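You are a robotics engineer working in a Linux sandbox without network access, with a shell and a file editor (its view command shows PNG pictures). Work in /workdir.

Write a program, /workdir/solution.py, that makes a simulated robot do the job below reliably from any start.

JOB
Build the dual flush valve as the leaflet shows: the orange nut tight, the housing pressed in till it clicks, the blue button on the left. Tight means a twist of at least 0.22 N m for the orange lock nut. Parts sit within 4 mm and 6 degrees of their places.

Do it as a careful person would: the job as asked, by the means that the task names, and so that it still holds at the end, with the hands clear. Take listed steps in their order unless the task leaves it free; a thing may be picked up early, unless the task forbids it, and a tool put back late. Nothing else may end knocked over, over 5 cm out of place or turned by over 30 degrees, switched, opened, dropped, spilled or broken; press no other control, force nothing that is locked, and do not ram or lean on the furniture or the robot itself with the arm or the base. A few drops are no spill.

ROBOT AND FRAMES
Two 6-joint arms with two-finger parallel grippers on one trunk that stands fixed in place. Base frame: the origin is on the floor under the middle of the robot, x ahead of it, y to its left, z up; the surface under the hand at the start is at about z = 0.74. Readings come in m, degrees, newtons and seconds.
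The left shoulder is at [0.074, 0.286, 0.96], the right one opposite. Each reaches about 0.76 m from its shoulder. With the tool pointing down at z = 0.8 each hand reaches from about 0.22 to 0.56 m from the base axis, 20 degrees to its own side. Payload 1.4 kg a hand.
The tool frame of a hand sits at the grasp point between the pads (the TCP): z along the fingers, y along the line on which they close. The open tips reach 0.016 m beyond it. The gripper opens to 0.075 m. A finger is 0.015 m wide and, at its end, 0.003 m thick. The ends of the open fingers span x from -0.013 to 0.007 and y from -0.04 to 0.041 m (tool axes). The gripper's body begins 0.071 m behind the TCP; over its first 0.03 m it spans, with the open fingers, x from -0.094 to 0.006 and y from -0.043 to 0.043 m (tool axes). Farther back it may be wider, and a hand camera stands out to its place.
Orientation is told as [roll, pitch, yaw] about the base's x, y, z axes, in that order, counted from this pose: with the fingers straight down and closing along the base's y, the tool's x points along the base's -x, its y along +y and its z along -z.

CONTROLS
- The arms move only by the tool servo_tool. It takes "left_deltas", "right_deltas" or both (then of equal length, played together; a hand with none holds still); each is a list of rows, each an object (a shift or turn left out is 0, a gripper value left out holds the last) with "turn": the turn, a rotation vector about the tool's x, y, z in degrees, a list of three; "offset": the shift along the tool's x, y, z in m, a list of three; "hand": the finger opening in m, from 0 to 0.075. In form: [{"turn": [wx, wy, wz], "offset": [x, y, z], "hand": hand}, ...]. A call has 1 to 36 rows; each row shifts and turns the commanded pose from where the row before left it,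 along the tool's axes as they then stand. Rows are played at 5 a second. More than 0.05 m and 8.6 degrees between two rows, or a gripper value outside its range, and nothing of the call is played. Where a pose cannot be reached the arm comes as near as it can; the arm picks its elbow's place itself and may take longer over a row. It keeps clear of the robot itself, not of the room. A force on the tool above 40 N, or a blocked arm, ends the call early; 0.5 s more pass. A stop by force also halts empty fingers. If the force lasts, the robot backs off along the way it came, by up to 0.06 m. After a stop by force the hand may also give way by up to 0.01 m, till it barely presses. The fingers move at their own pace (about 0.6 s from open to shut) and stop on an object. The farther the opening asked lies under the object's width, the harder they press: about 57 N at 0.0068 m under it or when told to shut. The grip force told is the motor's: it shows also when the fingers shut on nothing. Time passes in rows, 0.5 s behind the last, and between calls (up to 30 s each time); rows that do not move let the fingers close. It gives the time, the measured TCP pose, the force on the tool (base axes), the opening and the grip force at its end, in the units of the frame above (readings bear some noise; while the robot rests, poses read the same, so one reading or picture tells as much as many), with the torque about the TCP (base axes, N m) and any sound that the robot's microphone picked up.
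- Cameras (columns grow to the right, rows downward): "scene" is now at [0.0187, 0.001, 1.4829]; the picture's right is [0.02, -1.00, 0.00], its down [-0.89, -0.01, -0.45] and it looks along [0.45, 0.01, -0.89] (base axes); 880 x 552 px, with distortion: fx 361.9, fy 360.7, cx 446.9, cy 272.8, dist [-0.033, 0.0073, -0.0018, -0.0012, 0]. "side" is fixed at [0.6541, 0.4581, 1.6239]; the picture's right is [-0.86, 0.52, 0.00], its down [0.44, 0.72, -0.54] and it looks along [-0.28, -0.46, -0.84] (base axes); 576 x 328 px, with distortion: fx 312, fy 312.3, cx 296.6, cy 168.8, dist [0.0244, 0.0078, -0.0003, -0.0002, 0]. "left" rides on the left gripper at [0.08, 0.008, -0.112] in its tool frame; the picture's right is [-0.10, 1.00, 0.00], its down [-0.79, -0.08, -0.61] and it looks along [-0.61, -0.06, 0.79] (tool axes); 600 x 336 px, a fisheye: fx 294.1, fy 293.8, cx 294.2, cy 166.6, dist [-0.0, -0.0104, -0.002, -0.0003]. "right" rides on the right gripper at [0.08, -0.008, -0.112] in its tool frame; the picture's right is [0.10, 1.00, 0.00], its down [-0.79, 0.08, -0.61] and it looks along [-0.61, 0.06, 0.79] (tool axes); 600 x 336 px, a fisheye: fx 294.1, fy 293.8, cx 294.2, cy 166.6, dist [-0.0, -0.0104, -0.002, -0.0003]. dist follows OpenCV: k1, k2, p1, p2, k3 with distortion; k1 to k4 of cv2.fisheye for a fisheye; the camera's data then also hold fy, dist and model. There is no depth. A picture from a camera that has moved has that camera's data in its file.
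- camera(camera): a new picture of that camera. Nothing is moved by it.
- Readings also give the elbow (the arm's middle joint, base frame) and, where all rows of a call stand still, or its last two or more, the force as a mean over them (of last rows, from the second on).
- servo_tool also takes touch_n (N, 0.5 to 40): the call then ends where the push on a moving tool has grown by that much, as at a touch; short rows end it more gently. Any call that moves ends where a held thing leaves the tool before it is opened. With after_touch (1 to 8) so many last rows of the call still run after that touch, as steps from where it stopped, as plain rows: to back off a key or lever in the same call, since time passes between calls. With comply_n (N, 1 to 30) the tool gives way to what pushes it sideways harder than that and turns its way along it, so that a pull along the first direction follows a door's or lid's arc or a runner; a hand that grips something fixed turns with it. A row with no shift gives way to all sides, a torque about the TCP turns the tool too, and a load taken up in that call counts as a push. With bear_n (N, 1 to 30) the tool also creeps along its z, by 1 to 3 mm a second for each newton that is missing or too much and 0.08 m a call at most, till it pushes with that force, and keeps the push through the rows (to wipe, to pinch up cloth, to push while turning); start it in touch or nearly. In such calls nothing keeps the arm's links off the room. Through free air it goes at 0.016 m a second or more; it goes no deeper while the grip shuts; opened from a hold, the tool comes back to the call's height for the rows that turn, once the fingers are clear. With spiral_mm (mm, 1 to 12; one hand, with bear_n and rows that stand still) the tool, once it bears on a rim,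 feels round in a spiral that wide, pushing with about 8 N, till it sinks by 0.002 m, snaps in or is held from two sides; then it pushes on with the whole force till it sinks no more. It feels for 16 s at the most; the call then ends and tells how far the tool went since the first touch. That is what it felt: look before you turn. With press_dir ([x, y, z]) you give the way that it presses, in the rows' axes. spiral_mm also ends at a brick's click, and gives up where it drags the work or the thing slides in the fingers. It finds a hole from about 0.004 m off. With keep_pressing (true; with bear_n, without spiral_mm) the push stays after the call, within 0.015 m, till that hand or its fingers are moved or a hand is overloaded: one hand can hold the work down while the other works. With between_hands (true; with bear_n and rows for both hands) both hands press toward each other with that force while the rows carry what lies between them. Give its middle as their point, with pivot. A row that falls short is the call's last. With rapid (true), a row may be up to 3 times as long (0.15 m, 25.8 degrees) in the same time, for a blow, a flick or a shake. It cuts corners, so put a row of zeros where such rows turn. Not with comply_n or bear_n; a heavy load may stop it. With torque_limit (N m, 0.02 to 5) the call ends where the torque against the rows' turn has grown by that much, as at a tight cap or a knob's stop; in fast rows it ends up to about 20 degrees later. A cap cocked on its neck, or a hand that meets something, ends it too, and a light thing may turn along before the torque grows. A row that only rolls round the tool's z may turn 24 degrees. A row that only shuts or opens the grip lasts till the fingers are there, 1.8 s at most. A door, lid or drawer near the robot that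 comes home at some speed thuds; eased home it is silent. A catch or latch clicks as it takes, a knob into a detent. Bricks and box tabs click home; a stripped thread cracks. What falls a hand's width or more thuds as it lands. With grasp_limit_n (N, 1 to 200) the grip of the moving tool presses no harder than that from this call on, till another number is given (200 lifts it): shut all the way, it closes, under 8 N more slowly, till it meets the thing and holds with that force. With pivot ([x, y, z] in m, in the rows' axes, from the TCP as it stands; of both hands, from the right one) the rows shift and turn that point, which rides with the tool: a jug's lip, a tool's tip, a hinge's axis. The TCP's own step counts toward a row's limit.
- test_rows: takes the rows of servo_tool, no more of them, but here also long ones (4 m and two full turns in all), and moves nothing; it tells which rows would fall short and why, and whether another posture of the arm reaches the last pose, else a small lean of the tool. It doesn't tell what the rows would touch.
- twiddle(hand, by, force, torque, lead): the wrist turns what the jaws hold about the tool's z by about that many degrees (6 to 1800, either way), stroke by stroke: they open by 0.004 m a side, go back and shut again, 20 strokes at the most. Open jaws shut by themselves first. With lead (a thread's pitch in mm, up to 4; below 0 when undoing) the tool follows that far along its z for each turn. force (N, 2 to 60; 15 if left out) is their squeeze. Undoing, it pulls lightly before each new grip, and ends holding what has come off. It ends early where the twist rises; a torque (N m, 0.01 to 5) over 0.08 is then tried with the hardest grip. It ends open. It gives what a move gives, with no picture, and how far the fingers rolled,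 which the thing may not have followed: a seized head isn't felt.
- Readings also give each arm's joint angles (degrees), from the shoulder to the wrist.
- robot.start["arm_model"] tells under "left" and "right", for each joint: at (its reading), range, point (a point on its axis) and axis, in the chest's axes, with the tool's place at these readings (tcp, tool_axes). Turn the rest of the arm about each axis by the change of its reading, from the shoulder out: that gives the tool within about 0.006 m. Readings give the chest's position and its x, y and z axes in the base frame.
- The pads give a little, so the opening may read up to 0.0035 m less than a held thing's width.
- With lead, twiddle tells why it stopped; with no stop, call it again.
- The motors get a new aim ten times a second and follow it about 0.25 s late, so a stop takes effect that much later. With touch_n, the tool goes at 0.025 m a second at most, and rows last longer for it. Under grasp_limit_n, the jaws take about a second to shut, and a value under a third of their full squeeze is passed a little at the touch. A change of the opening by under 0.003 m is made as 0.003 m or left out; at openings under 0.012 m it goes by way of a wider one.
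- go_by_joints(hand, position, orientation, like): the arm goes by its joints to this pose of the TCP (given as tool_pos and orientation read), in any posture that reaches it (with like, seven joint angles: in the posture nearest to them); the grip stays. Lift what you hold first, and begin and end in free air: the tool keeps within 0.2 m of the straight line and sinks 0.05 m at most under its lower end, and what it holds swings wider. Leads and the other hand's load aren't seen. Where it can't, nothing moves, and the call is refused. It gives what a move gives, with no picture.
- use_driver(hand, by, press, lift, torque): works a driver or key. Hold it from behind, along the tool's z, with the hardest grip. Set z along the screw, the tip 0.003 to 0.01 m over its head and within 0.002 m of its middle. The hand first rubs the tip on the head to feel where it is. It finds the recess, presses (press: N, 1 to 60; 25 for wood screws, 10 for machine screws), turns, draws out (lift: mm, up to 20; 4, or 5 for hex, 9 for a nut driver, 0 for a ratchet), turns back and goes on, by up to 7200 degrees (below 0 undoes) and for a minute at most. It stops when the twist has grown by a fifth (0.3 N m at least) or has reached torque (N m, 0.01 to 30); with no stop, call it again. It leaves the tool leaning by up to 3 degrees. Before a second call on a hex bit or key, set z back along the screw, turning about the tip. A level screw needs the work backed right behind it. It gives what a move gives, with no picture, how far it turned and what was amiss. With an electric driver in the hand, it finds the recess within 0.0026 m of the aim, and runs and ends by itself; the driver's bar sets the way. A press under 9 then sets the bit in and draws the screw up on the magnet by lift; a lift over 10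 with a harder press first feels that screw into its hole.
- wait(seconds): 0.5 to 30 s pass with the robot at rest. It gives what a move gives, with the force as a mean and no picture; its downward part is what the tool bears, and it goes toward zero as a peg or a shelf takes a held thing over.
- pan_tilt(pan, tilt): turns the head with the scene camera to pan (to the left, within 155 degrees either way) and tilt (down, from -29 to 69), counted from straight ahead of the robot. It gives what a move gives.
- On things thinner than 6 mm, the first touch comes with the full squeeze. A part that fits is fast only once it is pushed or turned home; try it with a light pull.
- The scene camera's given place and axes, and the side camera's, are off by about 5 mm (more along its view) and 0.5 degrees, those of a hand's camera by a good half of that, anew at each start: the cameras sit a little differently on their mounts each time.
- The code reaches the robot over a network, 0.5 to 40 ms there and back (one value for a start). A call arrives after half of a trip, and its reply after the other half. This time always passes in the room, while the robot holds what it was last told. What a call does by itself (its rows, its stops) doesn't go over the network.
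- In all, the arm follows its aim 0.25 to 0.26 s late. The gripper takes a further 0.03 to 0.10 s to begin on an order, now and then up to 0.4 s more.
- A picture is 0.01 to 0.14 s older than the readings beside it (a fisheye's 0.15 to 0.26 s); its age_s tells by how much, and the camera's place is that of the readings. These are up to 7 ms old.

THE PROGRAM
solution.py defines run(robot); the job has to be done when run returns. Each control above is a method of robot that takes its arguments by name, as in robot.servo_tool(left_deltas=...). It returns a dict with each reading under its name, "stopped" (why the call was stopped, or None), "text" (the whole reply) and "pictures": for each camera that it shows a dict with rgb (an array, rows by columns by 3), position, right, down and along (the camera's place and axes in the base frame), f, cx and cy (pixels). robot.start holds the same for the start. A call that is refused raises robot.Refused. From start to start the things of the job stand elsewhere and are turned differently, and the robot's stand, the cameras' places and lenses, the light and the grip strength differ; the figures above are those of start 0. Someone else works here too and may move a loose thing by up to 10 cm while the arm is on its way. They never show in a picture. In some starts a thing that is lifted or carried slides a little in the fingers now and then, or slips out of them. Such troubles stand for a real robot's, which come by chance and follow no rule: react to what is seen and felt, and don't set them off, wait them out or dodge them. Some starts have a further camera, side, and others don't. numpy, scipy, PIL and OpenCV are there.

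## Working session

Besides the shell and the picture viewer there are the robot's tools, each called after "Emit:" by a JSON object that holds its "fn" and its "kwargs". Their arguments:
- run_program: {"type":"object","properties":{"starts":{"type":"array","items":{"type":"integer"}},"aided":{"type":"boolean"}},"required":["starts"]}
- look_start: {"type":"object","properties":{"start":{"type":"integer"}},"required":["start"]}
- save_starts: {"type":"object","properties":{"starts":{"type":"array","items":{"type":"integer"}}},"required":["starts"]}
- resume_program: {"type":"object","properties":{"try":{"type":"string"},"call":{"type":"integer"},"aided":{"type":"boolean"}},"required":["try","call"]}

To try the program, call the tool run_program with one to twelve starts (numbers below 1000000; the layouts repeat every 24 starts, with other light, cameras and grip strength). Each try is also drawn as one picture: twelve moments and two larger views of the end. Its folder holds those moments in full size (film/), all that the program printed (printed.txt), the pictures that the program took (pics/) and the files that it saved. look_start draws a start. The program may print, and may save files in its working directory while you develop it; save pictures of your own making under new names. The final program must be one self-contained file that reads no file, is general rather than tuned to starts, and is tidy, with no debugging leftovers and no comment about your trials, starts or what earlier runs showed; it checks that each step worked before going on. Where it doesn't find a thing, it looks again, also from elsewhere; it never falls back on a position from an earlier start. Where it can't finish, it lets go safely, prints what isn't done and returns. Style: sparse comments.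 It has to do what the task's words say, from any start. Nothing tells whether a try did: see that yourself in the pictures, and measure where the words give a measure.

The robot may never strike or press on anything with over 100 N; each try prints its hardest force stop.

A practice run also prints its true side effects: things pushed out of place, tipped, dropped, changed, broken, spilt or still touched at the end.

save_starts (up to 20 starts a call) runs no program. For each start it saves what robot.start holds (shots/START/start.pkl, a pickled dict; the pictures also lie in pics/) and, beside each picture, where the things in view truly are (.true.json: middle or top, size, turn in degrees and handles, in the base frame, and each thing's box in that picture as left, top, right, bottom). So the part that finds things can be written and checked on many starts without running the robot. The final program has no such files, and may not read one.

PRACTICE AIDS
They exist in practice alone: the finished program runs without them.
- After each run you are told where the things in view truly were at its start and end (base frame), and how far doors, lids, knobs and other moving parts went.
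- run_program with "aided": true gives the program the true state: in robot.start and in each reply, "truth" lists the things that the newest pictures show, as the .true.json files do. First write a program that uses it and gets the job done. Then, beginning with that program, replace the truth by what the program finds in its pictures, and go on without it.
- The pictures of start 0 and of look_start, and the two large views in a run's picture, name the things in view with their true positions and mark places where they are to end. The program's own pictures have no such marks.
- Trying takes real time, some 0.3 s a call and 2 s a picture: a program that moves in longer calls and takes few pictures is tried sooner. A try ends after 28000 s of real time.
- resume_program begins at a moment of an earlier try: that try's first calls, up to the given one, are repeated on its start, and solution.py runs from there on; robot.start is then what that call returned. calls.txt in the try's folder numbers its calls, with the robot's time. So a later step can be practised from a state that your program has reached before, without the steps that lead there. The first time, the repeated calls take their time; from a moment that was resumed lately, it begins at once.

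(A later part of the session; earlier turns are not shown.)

```bash
cd /workdir && ls && wc -l src/*.py dev/*.py
```

```text
dev
pics
runs
shots
solution.py
src
src_bak3
src_bak5
start0
tools_truth.py
view
   141 src/a_geom.py
   314 src/b_vision.py
   128 src/c_shapes.py
   218 src/d_arm.py
   265 src/e_scene.py
   186 src/f_find.py
   189 src/g_plan.py
   165 src/h_eyes.py
   265 src/i_job.py
   167 src/j_run.py
    62 dev/base.py
     5 dev/build.py
    45 dev/campose.py
     4 dev/ck.py
   112 dev/debug.py
    60 dev/exp1.py
    15 dev/exp2.py
    30 dev/exp3.py
    23 dev/fake.py
    69 dev/fit_dims.py
    33 dev/fit_finger.py
    17 dev/kin0.py
    15 dev/lagplot.py
     3 dev/m1.py
     4 dev/m2.py
    16 dev/m3.py
    12 dev/m4.py
    14 dev/m5.py
    16 dev/mont.py
     8 dev/ov.py
    13 dev/plot.py
    43 dev/regress.py
    14 dev/regress2.py
     6 dev/regress3.py
    24 dev/replay.py
    10 dev/st.py
    23 dev/t1.py
    22 dev/t2.py
    19 dev/t3.py
    41 dev/vis.py
  2816 total
```

```bash
cd /workdir && cat src/a_geom.py src/b_vision.py
```

```text
"""Builds the dual flush valve, guided by edge models fitted to the hand cameras' pictures."""
from contextlib import suppress
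from functools import lru_cache
from itertools import islice, product

import cv2
import numpy as np
from scipy import ndimage
from scipy.linalg import block_diag
from scipy.spatial.distance import cdist
from scipy.spatial.transform import Rotation

MM = 1e-3
DEG = np.pi / 180
UP = np.array([0.0, 0.0, 1.0])
HANDS = ("left", "right")
SIDE = {"left": 1, "right": -1}
HERE = np.eye(4)
DOWN = np.diag([-1.0, 1.0, -1.0])
TABLE_Z, BOARD_Z = 0.740, 0.749


class Trouble(Exception):
    """A step that did not work out."""


class Misfit(Trouble):
    """A part that has to be gripped anew."""


# ---------------------------------------------------------------- poses

def unit(v):
    return v / np.maximum(np.linalg.norm(v, axis=-1, keepdims=True), 1e-12)


def rot(v):
    return cv2.Rodrigues(np.array(v, float))[0]


def rotvec(r):
    return Rotation.from_matrix(r).as_rotvec()


def pose(p=(0, 0, 0), r=None):
    t = np.eye(4)
    t[:3, 3] = p
    if r is not None:
        t[:3, :3] = r
    return t


def upright(p, yaw=0.0):
    return pose(p, rot(UP * yaw))


def raised(t, height):
    return pose(UP * height) @ t


def inv(t):
    return pose(-t[:3, :3].T @ t[:3, 3], t[:3, :3].T)


def apply(t, points):
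    return np.asarray(points) @ t[:3, :3].T + t[:3, 3]


def nudge(t, d):
    """The pose t shifted by d[:3] and turned about its origin by d[3:], in the parent's axes."""
    return pose(t[:3, 3] + d[:3], rot(d[3:]) @ t[:3, :3])


def gap(a, b):
    """The nudge that takes b to a."""
    return np.r_[a[:3, 3] - b[:3, 3], rotvec(a[:3, :3] @ b[:3, :3].T)]


def yaw_of(t):
    return np.arctan2(t[1, 0] - t[0, 1], t[0, 0] + t[1, 1])


def lean_of(t):
    return np.arccos(np.clip(t[2, 2], -1, 1))


def wrap(angle, period=2 * np.pi):
    return (angle + period / 2) % period - period / 2


def heading(azimuth):
    return np.array([np.cos(azimuth), np.sin(azimuth), 0.0])


def attitude(azimuth, tilt):
    """Tool axes for fingers that point down, leaning by tilt toward azimuth."""
    return rot(UP * azimuth) @ rot((0, -tilt, 0)) @ DOWN


# ---------------------------------------------------------------- arm

def linkage(hand, q):
    """The tool's pose, and a point on each joint's axis with its direction."""
    s = SIDE[hand]
    steps = ((0.06, 0.3 * s, 0.96), (0.02, 0, 0), (0, 0, 0.264), (-0.06, 0, 0.245), (0, 0, 0.074), (0, 0, 0))
    axes = np.array([[0, 0, -s], [0, 1, 0], [0, 1, 0], [0, 1, 0], [-s, 0, 0], [0, 1, 0]], float)
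    p, r, points, dirs = np.zeros(3), np.eye(3), [], []
    for step, axis, angle in zip(steps, axes, q):
        p = p + r @ step
        points.append(p)
        dirs.append(r @ axis)
        r = r @ rot(axis * angle)
    t = pose(p + r @ (0.044, -0.1663 * s, 0), r @ np.array([[1, 0, 0], [0, 0, -s], [0, s, 0]]))
    return t, np.array(points), np.array(dirs)


def forward(hand, q):
    return linkage(hand, q)[0]


def inverse(hand, t):
    s, upper, fore = SIDE[hand], 0.264, np.hypot(0.06, 0.245)
    x, z = t[:3, 0], t[:3, 2]
    wrist = t[:3, 3] - 0.044 * x - 0.1663 * z - (0.06, 0.3 * s, 0.96)
    azimuth = np.arctan2(wrist[1], wrist[0])
    out, across = heading(azimuth), heading(azimuth + np.pi / 2)
    link = unit(z - across * (z @ across))
    knuckle = wrist - 0.074 * link
    radius, height = knuckle @ out - 0.02, knuckle[2]
    c = (radius ** 2 + height ** 2 - upper ** 2 - fore ** 2) / (2 * upper * fore)
    if abs(c) > 1:
        return None
    bend = np.arccos(c)
    q2 = np.arctan2(radius, height) - np.arctan2(fore * np.sin(bend), upper + fore * c)
    q3 = bend + np.arctan2(0.06, 0.245)
    q4 = np.arctan2(link @ out, link[2]) % (2 * np.pi) - q2 - q3
    u = out * link[2] - UP * (link @ out)
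    return np.array([-s * azimuth, q2, q3, q4, np.arctan2(z @ link, -s * (z @ across)),
                     s * np.arctan2(t[:3, 1] @ u, x @ u)])


# ---------------------------------------------------------------- edge models

BRIGHT = np.ones(3) / np.sqrt(3)
ANY = np.zeros(3)


def ticks(a, b):
    return np.linspace(a, b, int(np.clip((b - a) / 8 + 2, 2, 16)))


def outside(beyond):
    return np.linalg.norm(np.maximum(beyond, 0), axis=1) + np.minimum(beyond.max(1), 0)


class Shape:
    """Solids that hide things and edges to look for; given in mm, kept in m.

    An edge's hint is the change of colour met on crossing it outward. The skin is a set of points
    on the outside, the core one inside the material.
    """

    def __init__(self):
        self.tubes, self.hulls, self.walls, self.edges = [], [], [], []
        self.skin = self.core = np.zeros((0, 3))

    def circle(self, radius, z, at=(0, 0), hint=ANY):
        a = np.linspace(0, 2 * np.pi, int(np.clip(4 * radius, 20, 64)), endpoint=False)
        out = np.c_[np.cos(a), np.sin(a), 0 * a]
        self._add(out * radius + (*at, z), np.cross(UP, out), out, hint)
        return self

    def line(self, a, b, out=UP, hint=ANY, step=2.5):
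        a, b = np.array(a, float), np.array(b, float)
        n = max(2, int(np.linalg.norm(b - a) / step))
        self._add(a + (b - a) * ((np.arange(n) + 0.5) / n)[:, None], unit(b - a), np.array(out, float), hint)
        return self

    def rect(self, half_x, half_y, z, at=(0, 0), hint=ANY, step=2.5, trim=1.0):
        for s in (-1, 1):
            x, y = at[0] + s * half_x, at[1] + s * half_y
            self.line((x, at[1] - half_y + trim, z), (x, at[1] + half_y - trim, z), (s, 0, 0), hint, step)
            self.line((at[0] - half_x + trim, y, z), (at[0] + half_x - trim, y, z), (0, s, 0), hint, step)
        return self

    def wall(self, radius, z0, z1, at=(0, 0), hint=ANY):
        n = int(np.clip((z1 - z0) / 1.5, 2, 30))
        z = z0 + (z1 - z0) * (np.arange(n) + 0.5) / n
        self.walls.append((np.array(at) * MM, radius * MM, z * MM, hint))
        return self

    def tube(self, outer, z0, z1, bore=0.0, at=(0, 0)):
        self.tubes.append(np.array([*at, bore, outer, z0, z1]) * MM)
        self._cover([(*at, z) + outer * heading(a) for z in ticks(z0, z1) for a in np.arange(16) * np.pi / 8])
        return self

    def block(self, half_x, half_y, z0, z1, at=(0, 0)):
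        """A box with all its edges."""
        for x in (-half_x, half_x):
            for y in (-half_y, half_y):
                self.line((at[0] + x, at[1] + y, z0 + 1), (at[0] + x, at[1] + y, z1 - 1), (x, y, 0))
        return self.rect(half_x, half_y, z0, at).rect(half_x, half_y, z1, at).box(half_x, half_y, z0, z1, at)

    def box(self, half_x, half_y, z0, z1, at=(0, 0)):
        self._cover([(at[0] + x, at[1] + y, z)
                     for x in ticks(-half_x, half_x) for y in ticks(-half_y, half_y) for z in (z0, z1)])
        return self.hull([(1, 0, 0, at[0] + half_x), (-1, 0, 0, half_x - at[0]), (0, 1, 0, at[1] + half_y),
                          (0, -1, 0, half_y - at[1]), (0, 0, 1, z1), (0, 0, -1, -z0)])

    def hull(self, planes):
        """A solid in which a x + b y + c z <= d for each plane (a, b, c, d)."""
        planes = np.array(planes, float)
        self.hulls.append(planes / np.linalg.norm(planes[:, :3], axis=1, keepdims=True) * (1, 1, 1, MM))
        return self

    def filled(self, xs, ys, zs):
        self.core = np.vstack([self.core, np.array(list(product(xs, ys, zs))) * MM])
        return self

    def filled_ring(self, radius, *zs):
        for a in np.arange(12) * np.pi / 6:
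            self.filled([radius * np.cos(a)], [radius * np.sin(a)], zs)
        return self

    def _cover(self, points):
        self.skin = np.vstack([self.skin, np.array(points) * MM])
        self.middle = (self.skin.min(0) + self.skin.max(0)) / 2
        self.radius = np.linalg.norm(self.skin - self.middle, axis=1).max()

    def _add(self, points, along, out, hint):
        self.edges.append(np.hstack([points * MM] + [np.broadcast_to(v, points.shape) for v in (along, out, hint)]))

    def outline(self, eye):
        """Rows of point, tangent, outward direction and hint, as seen from eye."""
        rows = list(self.edges)
        for at, radius, z, hint in self.walls:
            to_eye = eye[:2] - at
            turn = np.arccos(min(1.0, radius / max(np.linalg.norm(to_eye), 1e-9)))
            for s in (-1, 1):
                out = heading(np.arctan2(to_eye[1], to_eye[0]) + s * turn)
                row = np.tile(np.r_[at + radius * out[:2], 0, UP, out, hint], (len(z), 1))
                row[:, 2] = z
                rows.append(row)
        return np.vstack(rows)

    def hides(self, eye, points, grow):
        """Which points lie behind this shape's solids, these grown by so much."""
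        ray = points - eye
        ray = np.where(np.abs(ray) < 1e-9, 1e-9, ray)
        hidden = np.zeros(len(points), bool)
        for planes in self.hulls:
            rate = ray @ planes[:, :3].T + 1e-12
            t = (planes[:, 3] + grow - planes[:, :3] @ eye) / rate
            hidden |= np.where(rate < 0, t, 0).max(1, initial=0) < np.where(rate > 0, t, 1).min(1, initial=1)
        for x, y, bore, outer, z0, z1 in self.tubes:
            a, b = (z0 - grow - eye[2]) / ray[:, 2], (z1 + grow - eye[2]) / ray[:, 2]
            t0, t1 = np.maximum(np.minimum(a, b), 0), np.minimum(np.maximum(a, b), 1)
            start, flat = eye[:2] - (x, y), ray[:, :2]
            nearest = np.clip(-(flat @ start) / (flat ** 2).sum(1), t0, np.maximum(t0, t1))
            r = [np.linalg.norm(start + flat * t[:, None], axis=1) for t in (nearest, t0, t1)]
            hidden |= (t0 < t1) & (r[0] < outer + grow) & (np.maximum(r[1], r[2]) > bore - grow)
        return hidden

    def distance(self, points):
        """About how far each point lies outside the solids."""
        nearest = np.full(len(points), np.inf)
        for planes in self.hulls:
            beyond = points @ planes[:, :3].T - planes[:, 3]
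            nearest = np.minimum(nearest, outside(beyond))
        for x, y, bore, outer, z0, z1 in self.tubes:
            r, z = np.hypot(points[:, 0] - x, points[:, 1] - y), points[:, 2]
            nearest = np.minimum(nearest, outside(np.c_[r - outer, (bore or -1) - r, z0 - z, z - z1]))
        return nearest


class Picture:
    def __init__(self, data):
        self.data = data
        self.rgb = cv2.GaussianBlur(np.asarray(data["rgb"], np.float32), (0, 0), 0.5)
        self.focal = np.array([data["f"], data.get("fy", data["f"])])
        self.centre = np.array([data["cx"], data["cy"]])
        self.dist = np.array(data.get("dist", np.zeros(5)), float)
        self.fisheye = data.get("model") == "fisheye"
        u, _, vt = np.linalg.svd(np.array([data["right"], data["down"], data["along"]], float).T)
        self.told = pose(data["position"], u @ vt)
        self.arm = self.width = self.mount = self.camera = self.clear = self.edges = self.tints = None
        self.free = np.zeros(self.rgb.shape[:2], np.uint8)
        self.free[3:-3, 3:-3] = 1
        if self.fisheye:
            v, u = np.indices(self.free.shape)
            self.free[np.hypot(u - self.centre[0], v - self.centre[1]) > 0.99 * data["f"]] = 0

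    def project(self, points):
        k = self.dist
        r = np.maximum(np.hypot(points[..., 0], points[..., 1]), 1e-9)
        if self.fisheye:
            a = np.arctan2(r, points[..., 2])
            b = np.minimum(a * a, 2.5)
            flat = points[..., :2] * (a * (1 + b * (k[0] + b * (k[1] + b * (k[2] + b * k[3])))) / r)[..., None]
        else:
            x, y = (points[..., i] / np.maximum(points[..., 2], 1e-3) for i in (0, 1))
            b = np.minimum(x * x + y * y, 3.0)
            g = 1 + b * (k[0] + b * (k[1] + b * k[4]))
            flat = np.stack([x * g + 2 * k[2] * x * y + k[3] * (b + 2 * x * x),
                             y * g + 2 * k[3] * x * y + k[2] * (b + 2 * y * y)], -1)
        return flat * self.focal + self.centre

    def rays(self, pixels):
        pixels = np.asarray(pixels, float).reshape(-1, 1, 2)
        k = np.array([[self.focal[0], 0, self.centre[0]], [0, self.focal[1], self.centre[1]], [0, 0, 1]])
        flat = (cv2.fisheye if self.fisheye else cv2).undistortPoints(pixels, k, self.dist).reshape(-1, 2)
        return unit(np.c_[flat, np.ones(len(flat))])

    def shows(self, pixels, mask=None):
        mask = self.free if mask is None else mask
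        u = np.clip(np.rint(pixels[..., 0]), 0, mask.shape[1] - 1).astype(int)
        v = np.clip(np.rint(pixels[..., 1]), 0, mask.shape[0] - 1).astype(int)
        return mask[v, u] > 0

    def colours(self, pixels):
        flat = pixels.reshape(-1, 2).astype(np.float32)
        grid = np.resize(flat, (len(flat) // 256 + 1, 256, 2))
        values = cv2.remap(self.rgb, grid[..., 0], grid[..., 1], cv2.INTER_CUBIC, borderMode=cv2.BORDER_REPLICATE)
        return values.reshape(-1, 3)[:len(flat)].reshape(*pixels.shape[:-1], 3)


class Term:
    """A shape in a picture; place(x) is its pose in the camera's frame for the unknowns x."""

    def __init__(self, picture, shape, place, screens=(), mask=None, weight=1.0, thing=None):
        self.picture, self.shape, self.place = picture, shape, place
        self.screens, self.mask, self.weight, self.thing = screens, mask, weight, thing

    def in_view(self, points, x):
        """The pixels of these points of the shape, and which of them nothing else hides."""
        points = apply(self.place(x), points)
        pixels = self.picture.project(points)
        keep = self.picture.shows(pixels, self.mask) & (points[:, 2] > 0.01)
        for shape, place, grow in self.screens:
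            back = inv(place(x))
            keep[keep] = ~shape.hides(back[:3, 3], apply(back, points[keep]), grow)
        return pixels, keep

    def sample(self, x):
        t = self.place(x)
        eye = inv(t)[:3, 3]
        rows = self.shape.outline(eye)
        rows = rows[~self.shape.hides(eye, rows[:, :3], -0.25 * MM)]
        pixels, keep = self.in_view(rows[:, :3], x)
        rows, pixels = rows[keep], pixels[keep]
        along, out = (self.picture.project(apply(t, rows[:, :3] + 1e-4 * rows[:, i:i + 3])) - pixels for i in (3, 6))
        normal = unit(along)[:, ::-1] * (1, -1)
        normal *= np.where((normal * out).sum(1) < 0, -1, 1)[:, None]
        self.points, self.hints, self.pixels, self.normal = rows[:, :3], rows[:, 9:], pixels, normal
        return len(rows)

    def slopes(self, x, basis):
        """How far each sample moves along its normal for each column of basis, in pixels."""
        moved = np.array([apply(self.place(x + 0.01 * b), self.points) for b in basis.T])
        return ((self.picture.project(moved) - self.pixels) * self.normal).sum(2).T / 0.01

    def peaks(self, reach):
        """For each half pixel along the normals: where the best edge near it lies, and its strength."""
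        s = np.arange(-2 * reach - 2, 2 * reach + 3) / 2
        line = self.pixels[:, None] + self.normal[:, None] * s[:, None]
        along = (self.normal[:, ::-1] * (1, -1))[:, None]
        colour = sum(self.picture.colours(line + along * k) for k in (-1.2, 0, 1.2)) / 3
        slope = colour[:, 2:] - colour[:, :-2]
        size = np.where(self.hints.any(1)[:, None], np.einsum("nsc,nc->ns", slope, self.hints),
                        np.linalg.norm(slope, axis=2))
        before, here, after = size[:, :-2], size[:, 1:-1], size[:, 2:]
        floor = 3.0 + 0.03 * colour[:, 2:-2].mean(2)
        peak = (here >= before) & (here > after) & (here > floor) & self.picture.shows(line[:, 2:-2], self.mask)
        spot = s[2:-2] + 0.25 * np.clip((before - after) / np.minimum(before - 2 * here + after, -1e-6), -1, 1)
        strength = np.where(peak, (here - floor) / (np.maximum(here, floor) + floor), 0)
        return spot, strength


def nearest_edges(spot, strength, width):
    """Tables over the half pixels: the edge that draws most there, and how strongly."""
    grid = (np.arange(spot.shape[1]) - spot.shape[1] // 2) / 2
    order = np.argsort(-strength, axis=1)[:, :10]
    spot, strength = np.take_along_axis(spot, order, 1), np.take_along_axis(strength, order, 1)
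    draw = strength[:, None] / (1 + ((spot[:, None] - grid[:, None]) / width) ** 2)
    best = draw.argmax(2)
    return np.take_along_axis(spot, best, 1), np.take_along_axis(strength, best, 1)


class Fit:
    """Finds the unknowns that lay the terms' edges on those of their pictures.

    The prior has mean 0 and the covariance spread @ spread.T; a vector means its diagonal.
    """

    NOISE = 1.2

    def __init__(self, terms, spread, tries=150, start=None):
        self.terms = terms
        self.basis = np.diag(spread)[:, np.asarray(spread) > 0] if np.ndim(spread) == 1 else spread
        self.z = np.zeros(self.basis.shape[1]) if start is None else np.linalg.lstsq(self.basis, start, None)[0]
        self.info = np.eye(len(self.z))
        self.support = self.score = 0.0
        self.counts, self.supports = [0] * len(terms), [0.0] * len(terms)
        if tries:
            self._round(None, (4.0, 2.0, 1.0), tries)
        for reach, widths in ((5, (1.5, 1.0)), (3, (0.8,)), (3, (0.7,))):
            self._round(reach, widths, 1)
        self.x = self.basis @ self.z
        self.cov = self.basis @ np.linalg.inv(self.info) @ self.basis.T

    def count(self, *things, picture=None, weights=1):
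        chosen = [term.thing in things and picture in (None, term.picture) for term in self.terms]
        return (np.array(self.counts) * weights)[chosen].sum()

    def backing(self, *things, picture=None):
        """How well the pictures show these things' edges where they were laid, from 0 to 1."""
        return self.count(*things, picture=picture, weights=self.supports) / max(self.count(*things, picture=picture), 1)

    def _round(self, reach, widths, tries):
        x = self.basis @ self.z
        self.counts = [term.sample(x) for term in self.terms]
        live = [term for term, n in zip(self.terms, self.counts) if n]
        if not live:
            return
        slopes = np.vstack([term.slopes(x, self.basis) for term in live])
        weight = np.concatenate([np.full(len(term.pixels), term.weight) for term in live]) / self.NOISE ** 2
        if reach is None:
            reach = int(np.clip(2.5 * np.percentile(np.linalg.norm(slopes, axis=1), 85) + 3, 4, 45))
        spot, strength = (np.vstack(part) for part in zip(*(term.peaks(reach) for term in live)))
        steps = np.random.default_rng(0).normal(size=(tries, len(self.z))) * np.linspace(0, 1.3, tries)[:, None]
        rows = np.arange(len(slopes))
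        for width in widths:
            where, power = nearest_edges(spot, strength, width)
            for turn in range(6):
                shift = steps @ slopes.T
                index = np.clip(np.rint(2 * shift).astype(int) + 2 * reach, 0, 4 * reach)
                miss = where[rows, index] - shift
                near = 1 / (1 + (miss / width) ** 2)
                draw = power[rows, index] * near
                if turn == 5:
                    break
                w = draw * near * weight
                info = (slopes.T * w[:, None]) @ slopes + np.eye(len(self.z))
                pull = (w * miss) @ slopes - steps - self.z
                steps = steps + np.linalg.solve(info, pull[..., None])[..., 0]
            gain = draw @ weight * max(width, 1.0) ** 2 - ((steps + self.z) ** 2).sum(1)
            order = np.argsort(-gain)
            steps = steps[order[:max(1, len(steps) // 2)]]
        best = order[0]
        self.z, self.info, self.score = self.z + steps[0], info[best], gain[best]
        self.support = draw[best].mean()
        self.miss, self.draw = miss[best], draw[best]
        self.supports = [d.mean() if len(d) else 0.0 for d in np.split(draw[best], np.cumsum(self.counts)[:-1])]
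```

```bash
cd /workdir && cat src/c_shapes.py src/d_arm.py
```

```text
# ---------------------------------------------------------------- gripper, fixtures and parts

FINGER_TIP = 16 * MM
FINGER_BACK = np.array([(6.6, 3.0, 15), (6.65, 3.7, 11), (6.7, 4.35, 7), (6.75, 5.8, -1), (6.8, 7.2, -10),
                        (6.9, 11.0, -20), (7.0, 14.8, -29), (7.05, 18.05, -37), (7.1, 21.3, -45), (7.2, 24.45, -53)])
FINGER_FACE = np.array([(-5.8, 0.1, 14), (-11.1, 0.1, 8), (-16.3, 0.1, 2), (-25.7, 0.7, -8), (-35.5, 1.4, -19),
                        (-44.7, 1.9, -30)])


def finger_edges(width):
    shape, w = Shape(), width / 2 / MM
    for s in (-1, 1):
        for path, out in ((FINGER_BACK, s), (FINGER_FACE, -s)):
            path = (path + (0, w, 0)) * (1, s, 1)
            for a, b in zip(path, path[1:]):
                shape.line(a, b, (0, out, 0), BRIGHT, 2.0)
        for k in (0.6, 0.7, 0.8):
            shape.line((6.6, s * (w + k), 16), (6.6, s * (w + k + 1.3), 16), (1, 0, 1), BRIGHT)
    return shape


@lru_cache(None)
def gripper_solid(millimetres):
    shape, w = Shape(), millimetres / 2
    for s in (-1, 1):
        common = [(1, 0, 0, 7), (0, -s, 0, -w), (-1, 0, 0.9, 18.4), (0, 0, 1, 16), (0, 0, -1, 75)]
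        shape.hull(common + [(0, s, 0.165, w + 5.4)])
        shape.hull(common + [(0, s, 0.4, w + 3), (0, s, 0, w + 27)])
    return shape.box(50, 64, -90, -63, (-42, 0)).tube(30, -200, -90, 0, (-44, 0))


@lru_cache(None)
def gripper_balls(millimetres):
    """Rows of centre and radius that outline the gripper, its camera and the wrist."""
    w, balls = millimetres / 2, []
    for z in (16, 13, 10, 6, 2, -3, -9, -16, -24, -32, -40, -48, -56):
        thick = np.interp(-z, -FINGER_BACK[:, 2], FINGER_BACK[:, 1])
        far = np.interp(-z, (-16, -2, 30, 48), (-4, -16.5, -46, -90))
        for k in np.linspace(0, 1, int((6.6 - far) / (5 if z > 0 else 10)) + 2):
            for y in (w, w + thick * (1 - 0.5 * k)):
                balls += [(6.6 + (far - 6.6) * k, s * y, z, 0.03 * (16 - z)) for s in (-1, 1)]
    span = max(w + 18, 42)
    balls += [(x, y, -74, 11) for x in np.linspace(-86, -2, 8) for y in np.linspace(-span, span, 9)]
    balls += [(x, 0, -120, 5) for x in range(0, 80, 10)] + [(86, y, -119, 18) for y in (-8, 8)]
    balls += [(-44, 0, z, 36) for z in (-110, -130, -150, -170)]
    return np.array(balls) * MM


SOCKET_Y = 45.0
PEGS = ((65, -115), (65, -165))
HOLDERS = ((65, -240), (65, -300))
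MAT_X, MAT_HALF = -20.4, (147.1, 387.9)
STRIP = np.array([-46.7, 0, 11.6])


def outlet_shape():
    s = Shape().rect(55, 75, 11.6, step=4).box(55, 75, 0, 11.6)
    s.rect(5.2, 30, STRIP[2], STRIP[:2], -unit(np.array([1, 0.8, -1.8])))
    s.rect(27, 56.1, 17.2, trim=3, step=3).box(27, 56.1, 11.6, 17.2)
    s.circle(25, 35.5).circle(19, 35.5).wall(25, 19, 35.5).tube(25, 17.2, 35.5, 19).tube(19, 17.2, 28)
    s.wall(6, 31.5, 67).circle(4.2, 70).tube(6, 20, 68.5)
    for at in ((0, SOCKET_Y), (0, -SOCKET_Y)):
        s.circle(10, 34.8, at).circle(6.2, 33.8, at, BRIGHT).wall(10, 19, 34.8, at).tube(10, 17.2, 34.8, 7.2, at)
    return s


def board_shape():
    s = Shape().rect(*MAT_HALF, 0, (MAT_X, 0), BRIGHT, 8).box(150, 390, -9, 0, (MAT_X, 0))
    for at in PEGS:
        s.circle(13, 25.6, at).circle(2.9, 25.6, at, BRIGHT).wall(13, 2, 25.6, at).tube(13, 0, 25.6, 2.9, at)
    for at in HOLDERS:
        s.circle(11.1, 13.7, at).wall(11.1, 1, 13.7, at).tube(11.1, 0, 13.7, 6.2, at)
    return s


def sleeve(shape, outer, z0, z1, bore):
    return shape.circle(outer, z0).circle(outer, z1).wall(outer, z0, z1).tube(outer, z0, z1, bore)


def seal_shape():
    s = sleeve(Shape(), 17.8, 0, 4.1, 6.5).filled_ring(15, 2).filled_ring(9.5, 12)
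    return s.circle(12, 14.8).wall(12, 4.1, 14.8).tube(12, 0, 14.8, 6.5).circle(6.5, 14.8).circle(6.5, 0)


def tube_shape():
    s = sleeve(Shape(), 14, 0, 5.7, 6.5).filled_ring(8, 10, 40, 70)
    return s.circle(10, 80).wall(10, 5.7, 80).tube(10, 0, 80, 6.5).circle(6.5, 80).circle(6.5, 0)


def float_shape(height):
    s = sleeve(Shape(), 17.5, 0, height, 11.3).filled_ring(14.5, 3, height - 3)
    return s.circle(11.3, height - 0.3).circle(11.3, 0.3)


def cage_shape():
    s = sleeve(sleeve(Shape(), 24.7, 0, 4, 18.5), 21.5, 73, 82, 18.5).filled_ring(21, 2, 78)
    return s.circle(18.5, 82).circle(18.5, 0).wall(21.5, 8, 73).tube(21.5, 4, 73, 18.5)


def nut_shape():
    s = sleeve(Shape(), 28.7, 0, 19, 25.3).filled_ring(26.5, 5, 16)
    return s.tube(28.7, 15, 19, 22).circle(22, 19).circle(25.3, 0)


def leg_shape():
    s = Shape().wall(6, 1, 125.3).circle(6, 125.3).circle(6, 0).tube(6, 0, 125.3).filled([0], [0], range(20, 125, 8))
    return s.wall(3.5, 125.3, 135).circle(3, 136).tube(3.2, 125.3, 136)


def bridge_shape():
    s = Shape().filled((-12, 12), range(-50, 51, 10), [6]).filled([0], (-32, 32), [6])
    for z in (0, 11):
        s.rect(15.5, 55.5, z, trim=3).rect(9.3, 21.4, z, hint=BRIGHT)
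        s.circle(3.9, z, (0, SOCKET_Y), BRIGHT).circle(3.9, z, (0, -SOCKET_Y), BRIGHT)
    return s.box(15.5, 55.5, 0, 11)


def housing_shape():
    s = Shape().rect(17, 30, 24, trim=2).rect(17, 30, 8, trim=2).box(17, 30, 8, 24).block(9, 21, 0, 8)
    s.filled((-14.5, 14.5), range(-28, 29, 7), [23])
    for y in (-13.8, 13.8):
        s.rect(12.2, 12.6, 24, (0, y), BRIGHT)
    return s


def button_shape(dot):
    s = Shape().block(11.2, 11.2, 26, 48).filled((-9, 9), (-9, 9), (28, 37, 46))
    return s.circle(dot, 48, hint=-BRIGHT).wall(2.5, 1, 26).tube(2.5, 0, 26)
# ---------------------------------------------------------------- soft arms

LIMITS = np.radians([[-148, 173], [-88, 118], [14, 175], [-88, 88], [2, 178], [-118, 118]])
SPARE = np.radians([3, 3, 11, 3, 3, 3])
STIFFNESS = np.array([80.0, 80.0, 80.0, 10.0, 10.0, 10.0])
LAG = np.radians([0.25, 1.0, 0.65, 0.6, 0.6, 0.6])
SCATTER = np.radians([0.05, 0.18, 0.3, 0.12, 0.07, 0.08])
OPEN = 0.075
LINKS = 18

# An arm's error state: joint offsets, sag, nudges of its base and of its tool, and play in the joints.
ERRORS = 27
OFFSET, SAG, BASE, TIP, PLAY = slice(0, 6), slice(6, 9), slice(9, 15), slice(15, 21), slice(21, ERRORS)
PLAY_SPREAD = np.radians([0.15, 0.15, 0.15, 0.25, 0.25, 0.25])
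ARM_SPREAD = np.r_[np.radians([0.7, 0.7, 0.8, 2.5, 2.2, 2.2, 1.5, 1.5, 1.5]),
                   np.repeat([2 * MM, 0.5 * DEG, 1 * MM, 0.3 * DEG], 3), PLAY_SPREAD]
TRIMMED_AT = np.radians([0, 15, 90, 75, 90, 0])


def pose_read(reply, hand):
    turn = Rotation.from_euler("xyz", reply[hand + "_orientation"], degrees=True).as_matrix()
    return pose(reply[hand + "_tool_pos"], turn @ DOWN)


def row_between(a, b):
    step = inv(a) @ b
    return {"offset": step[:3, 3].round(4).tolist(), "turn": np.degrees(rotvec(step[:3, :3])).round(2).tolist()}


class Arm:
    """Keeps the commanded joint angles, and a model of where the tool truly is at given readings."""

    def __init__(self, robot, hand, error):
        self.robot, self.hand, self.error = robot, hand, error
        self.other = self.parent = self.held = None
        self.read(robot.start)
        self.aim = self.q_seen = self.q
        self.lags, self.bias, self.heard = np.array([LAG, LAG]), np.zeros(6), ""
        self.ordered = pose_read(robot.start, hand)
        self.opening = OPEN
        self.told_mount = inv(pose_read(robot.start, hand)) @ Picture(robot.start["pictures"][hand]).told
        self.mount = self.told_mount

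    def read(self, reply):
        self.q = inverse(self.hand, pose_read(reply, self.hand))
        if self.q is None:
            self.q = np.radians(np.delete(reply[self.hand + "_joint angles"], 2))
        self.width = reply[self.hand + "_grip_width"]
        self.force = np.array(reply[self.hand + "_contact_force"])
        self.torque = np.array(reply[self.hand + "_wrist_torque"])

    def bend(self, q, error):
        pitch = np.cumsum(q[1:4])
        reach = np.array([0.264 * np.sin(pitch[0]), 0.252 * np.sin(pitch[1] - 0.24), 0.15 * np.sin(pitch[2])])
        sag = np.r_[0, error[SAG] * np.cumsum(reach[::-1])[::-1], 0, 0]
        return error[OFFSET] + sag + error[PLAY]

    def prior(self):
        """The errors' covariance. In one posture the offsets hardly move the tool from where it is read."""
        root = np.diag(ARM_SPREAD)
        bends = np.array([self.bend(TRIMMED_AT, error) for error in root[:BASE.start]])
        root[BASE][:3, :BASE.start] = -self.jacobian(np.zeros(3), TRIMMED_AT)[:3] @ bends.T
        return root @ root.T

    def base(self):
        shoulder = pose((0.06, 0.3 * SIDE[self.hand], 0.96))
        return nudge(shoulder, self.error[BASE]) @ inv(shoulder)

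    def true(self, q):
        return self.base() @ forward(self.hand, q + self.bend(q, self.error)) @ nudge(HERE, self.error[TIP])

    def solve(self, tool, spare=1.0):
        """The readings at which the tool is truly at this pose with some travel to spare, or None."""
        links = inverse(self.hand, inv(self.base()) @ tool @ inv(nudge(HERE, self.error[TIP])))
        if links is None:
            return None
        q = links - self.bend(links - self.bend(links, self.error), self.error)
        return q if np.all((q > LIMITS[:, 0] + spare * SPARE) & (q < LIMITS[:, 1] - spare * SPARE)) else None

    def headroom(self, tool, height):
        """How much of this height the tool can rise from that pose."""
        return next((h for h in np.arange(height, 0, -5 * MM) if self.solve(raised(tool, h)) is not None), 0)

    @property
    def pose(self):
        return self.true(self.q)

    def jacobian(self, point, q=None):
        tool, points, axes = linkage(self.hand, self.q if q is None else q)
        return np.hstack([np.cross(axes, apply(tool, point) - points), axes]).T

    def balls(self, q, width):
        """Rows of centre and radius that outline the gripper and the arm."""
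        gripper = gripper_balls(round(width / MM))
        _, joints, axes = linkage(self.hand, q + self.bend(q, self.error))
        links = [np.linspace(joints[i], joints[i + 1], n) for i, n in ((1, 7), (2, 7), (3, 3))]
        links = apply(self.base(), np.vstack(links + [joints[4] + 0.04 * SIDE[self.hand] * axes[4]]))
        return np.vstack([np.c_[apply(self.true(q), gripper[:, :3]), gripper[:, 3]], np.c_[links, [0.055] * LINKS]])

    def command(self, aims, rest=3, **options):
        aims = [np.clip(q, LIMITS[:, 0] + 0.3 * DEG, LIMITS[:, 1] - 0.3 * DEG) for q in aims]
        rows, last = [], self.aim
        for aim in aims:
            step = gap(forward(self.hand, aim), forward(self.hand, last))
            n = int(max(np.linalg.norm(step[:3]) / 0.04, np.linalg.norm(step[3:]) / (7 * DEG))) + 1
            for q in np.linspace(last, aim, n + 1)[1:]:
                rows.append(row_between(self.ordered, forward(self.hand, q)))
                self.ordered = self.ordered @ pose(rows[-1]["offset"], rot(np.radians(rows[-1]["turn"])))
            last = aim
        rows += [{}] * rest
        rows[0] = {**rows[0], "hand": self.opening}
        for i in range(0, len(rows), 36):
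            try:
                reply = self.robot.servo_tool(**{self.hand + "_deltas": rows[i:i + 36]}, **options)
            except self.robot.Refused as refusal:
                self.reset()
                raise Trouble(str(refusal)) from refusal
            self.read(reply)
            self.other.read(reply)
            self.heard += reply["text"]
            if reply["stopped"] or "out of reach" in reply["text"] or "leant on" in reply["text"]:
                self.reset()
                raise Trouble("the %s arm was held up: %s" % (self.hand, reply["stopped"] or "no room"))
        self.aim = last
        return reply

    def reset(self):
        """Makes the present pose the commanded one."""
        self.aim, self.ordered, self.bias = self.q, forward(self.hand, self.q), np.zeros(6)
        angles = Rotation.from_matrix(self.ordered[:3, :3] @ DOWN).as_euler("xyz", degrees=True)
        try:
            self.read(self.robot.go_by_joints(hand=self.hand, position=self.ordered[:3, 3].tolist(), orientation=angles.tolist(),
                                              like=np.insert(np.degrees(self.q), 2, 0).tolist()))
        except self.robot.Refused as refusal:
            print("The %s arm keeps its last command: %s" % (self.hand, refusal))

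    def lag(self, way):
        return np.where(way < 0, -self.lags[0], self.lags[1])

    def learn(self, moved):
        """Notes how far the joints that moved through free air trail their aims."""
        lead = self.aim - self.q
        for way, lags in zip((-1, 1), self.lags):
            seen = np.clip(way * lead, 0.5 * LAG, 2 * LAG)
            lags += 0.4 * (way * moved > 0.2 * DEG) * (seen - lags)

    def follow(self, path, rest=4, bias=None, **options):
        """Goes through these readings, aiming ahead of each joint by its friction and, to press, by bias."""
        lead, last, aims = np.clip(self.aim - self.bias - self.q, -1.5 * LAG, 1.5 * LAG), self.q, []
        moved, pressing = np.zeros(6), bias is not None
        biases = np.linspace(self.bias, bias if pressing else np.zeros(6), len(path) + 1)[1:]
        for q, self.bias in zip(path, biases):
            moves = np.abs(q - last) > 0.15 * DEG
            lead = np.where(moves, self.lag(q - last), lead)
            moved = np.where(moves, q - last + moved * (moved * (q - last) > 0), moved)
            last = np.where(moves, q, last)
            aims.append(q + lead + self.bias)
        reply = self.command(aims, rest, **options)
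        if not pressing:
            self.learn(moved * (np.abs(moved) > 0.8 * DEG))
        return reply

    def glide(self, goal, frame, step=10 * MM, push=None, **options):
        """Takes a frame that rides on the tool straight to goal, pressing down there with push newtons."""
        start = self.pose @ frame
        way = gap(goal, start)
        rows = int(max(np.linalg.norm(way[:3]) / step, np.linalg.norm(way[3:]) / (6 * DEG))) + 2
        path = [self.solve(nudge(start, way * share) @ inv(frame), 0) for share in np.linspace(0, 1, rows + 1)[1:]]
        if any(q is None for q in path):
            raise Trouble("the way is out of reach")
        bias = None if push is None else -push * self.jacobian(frame[:3, 3], path[-1])[2] / STIFFNESS
        return self.follow(path, bias=bias, **options)

    def rise(self, height):
        height = self.headroom(self.pose, height)
        if height:
            self.glide(raised(self.pose, height), HERE)

    def relax(self):
        self.bias = np.zeros(6)
        self.command(np.linspace(self.aim, self.q, 4)[1:])

    def trim(self, goal, frame, weights):
        """One small step that brings the frame riding on the tool nearer to goal, by as few joints as will do."""
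        miss = weights @ gap(goal, self.pose @ frame)
        slopes = weights @ self.jacobian(frame[:3, 3])
        before, lead, best = self.q, self.aim - self.q, (np.inf, None)
        for code in range(1, 64):
            use = (code >> np.arange(6) & 1) > 0
            step = np.zeros(6)
            part = slopes[:, use]
            step[use] = np.linalg.solve(part.T @ part + np.eye(use.sum()) / (3 * DEG) ** 2, part.T @ miss)
            slack = np.clip(1 - lead / self.lag(step), 0, 1)
            noise = use * SCATTER * (1 + 0.5 * slack) * np.linalg.norm(slopes, axis=0)
            best = min(best, (np.sum((miss - slopes @ step) ** 2) + np.sum(noise ** 2), code, step))
        step = best[2]
        lag = self.lag(step)
        self.command([np.where(step != 0, self.q + step + lag * np.maximum(lead / lag + 0.05, 0.9), self.aim)])
        self.learn(self.q - before)

    def settle(self, goal, frame, weights, tries=6):
        for _ in range(tries):
            if self.miss(goal, frame, weights) < 1:
                return
            self.trim(goal, frame, weights)

    def miss(self, goal, frame, weights):
        miss = weights @ gap(goal, self.pose @ frame)
        return max(np.hypot(*miss[:2]), abs(miss[2]), np.hypot(*miss[3:5]), abs(miss[5]))

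    def set_fingers(self, opening, rest=6, **options):
        self.opening = float(np.clip(opening, 0, OPEN))
        return self.command([self.aim], rest, **options)


def within(sideways, height, lean, yaw):
    """Weights for misses of a pose, from what is allowed in mm and degrees."""
    return np.diag(1 / np.array([sideways * MM, sideways * MM, height * MM, lean * DEG, lean * DEG, yaw * DEG]))
```

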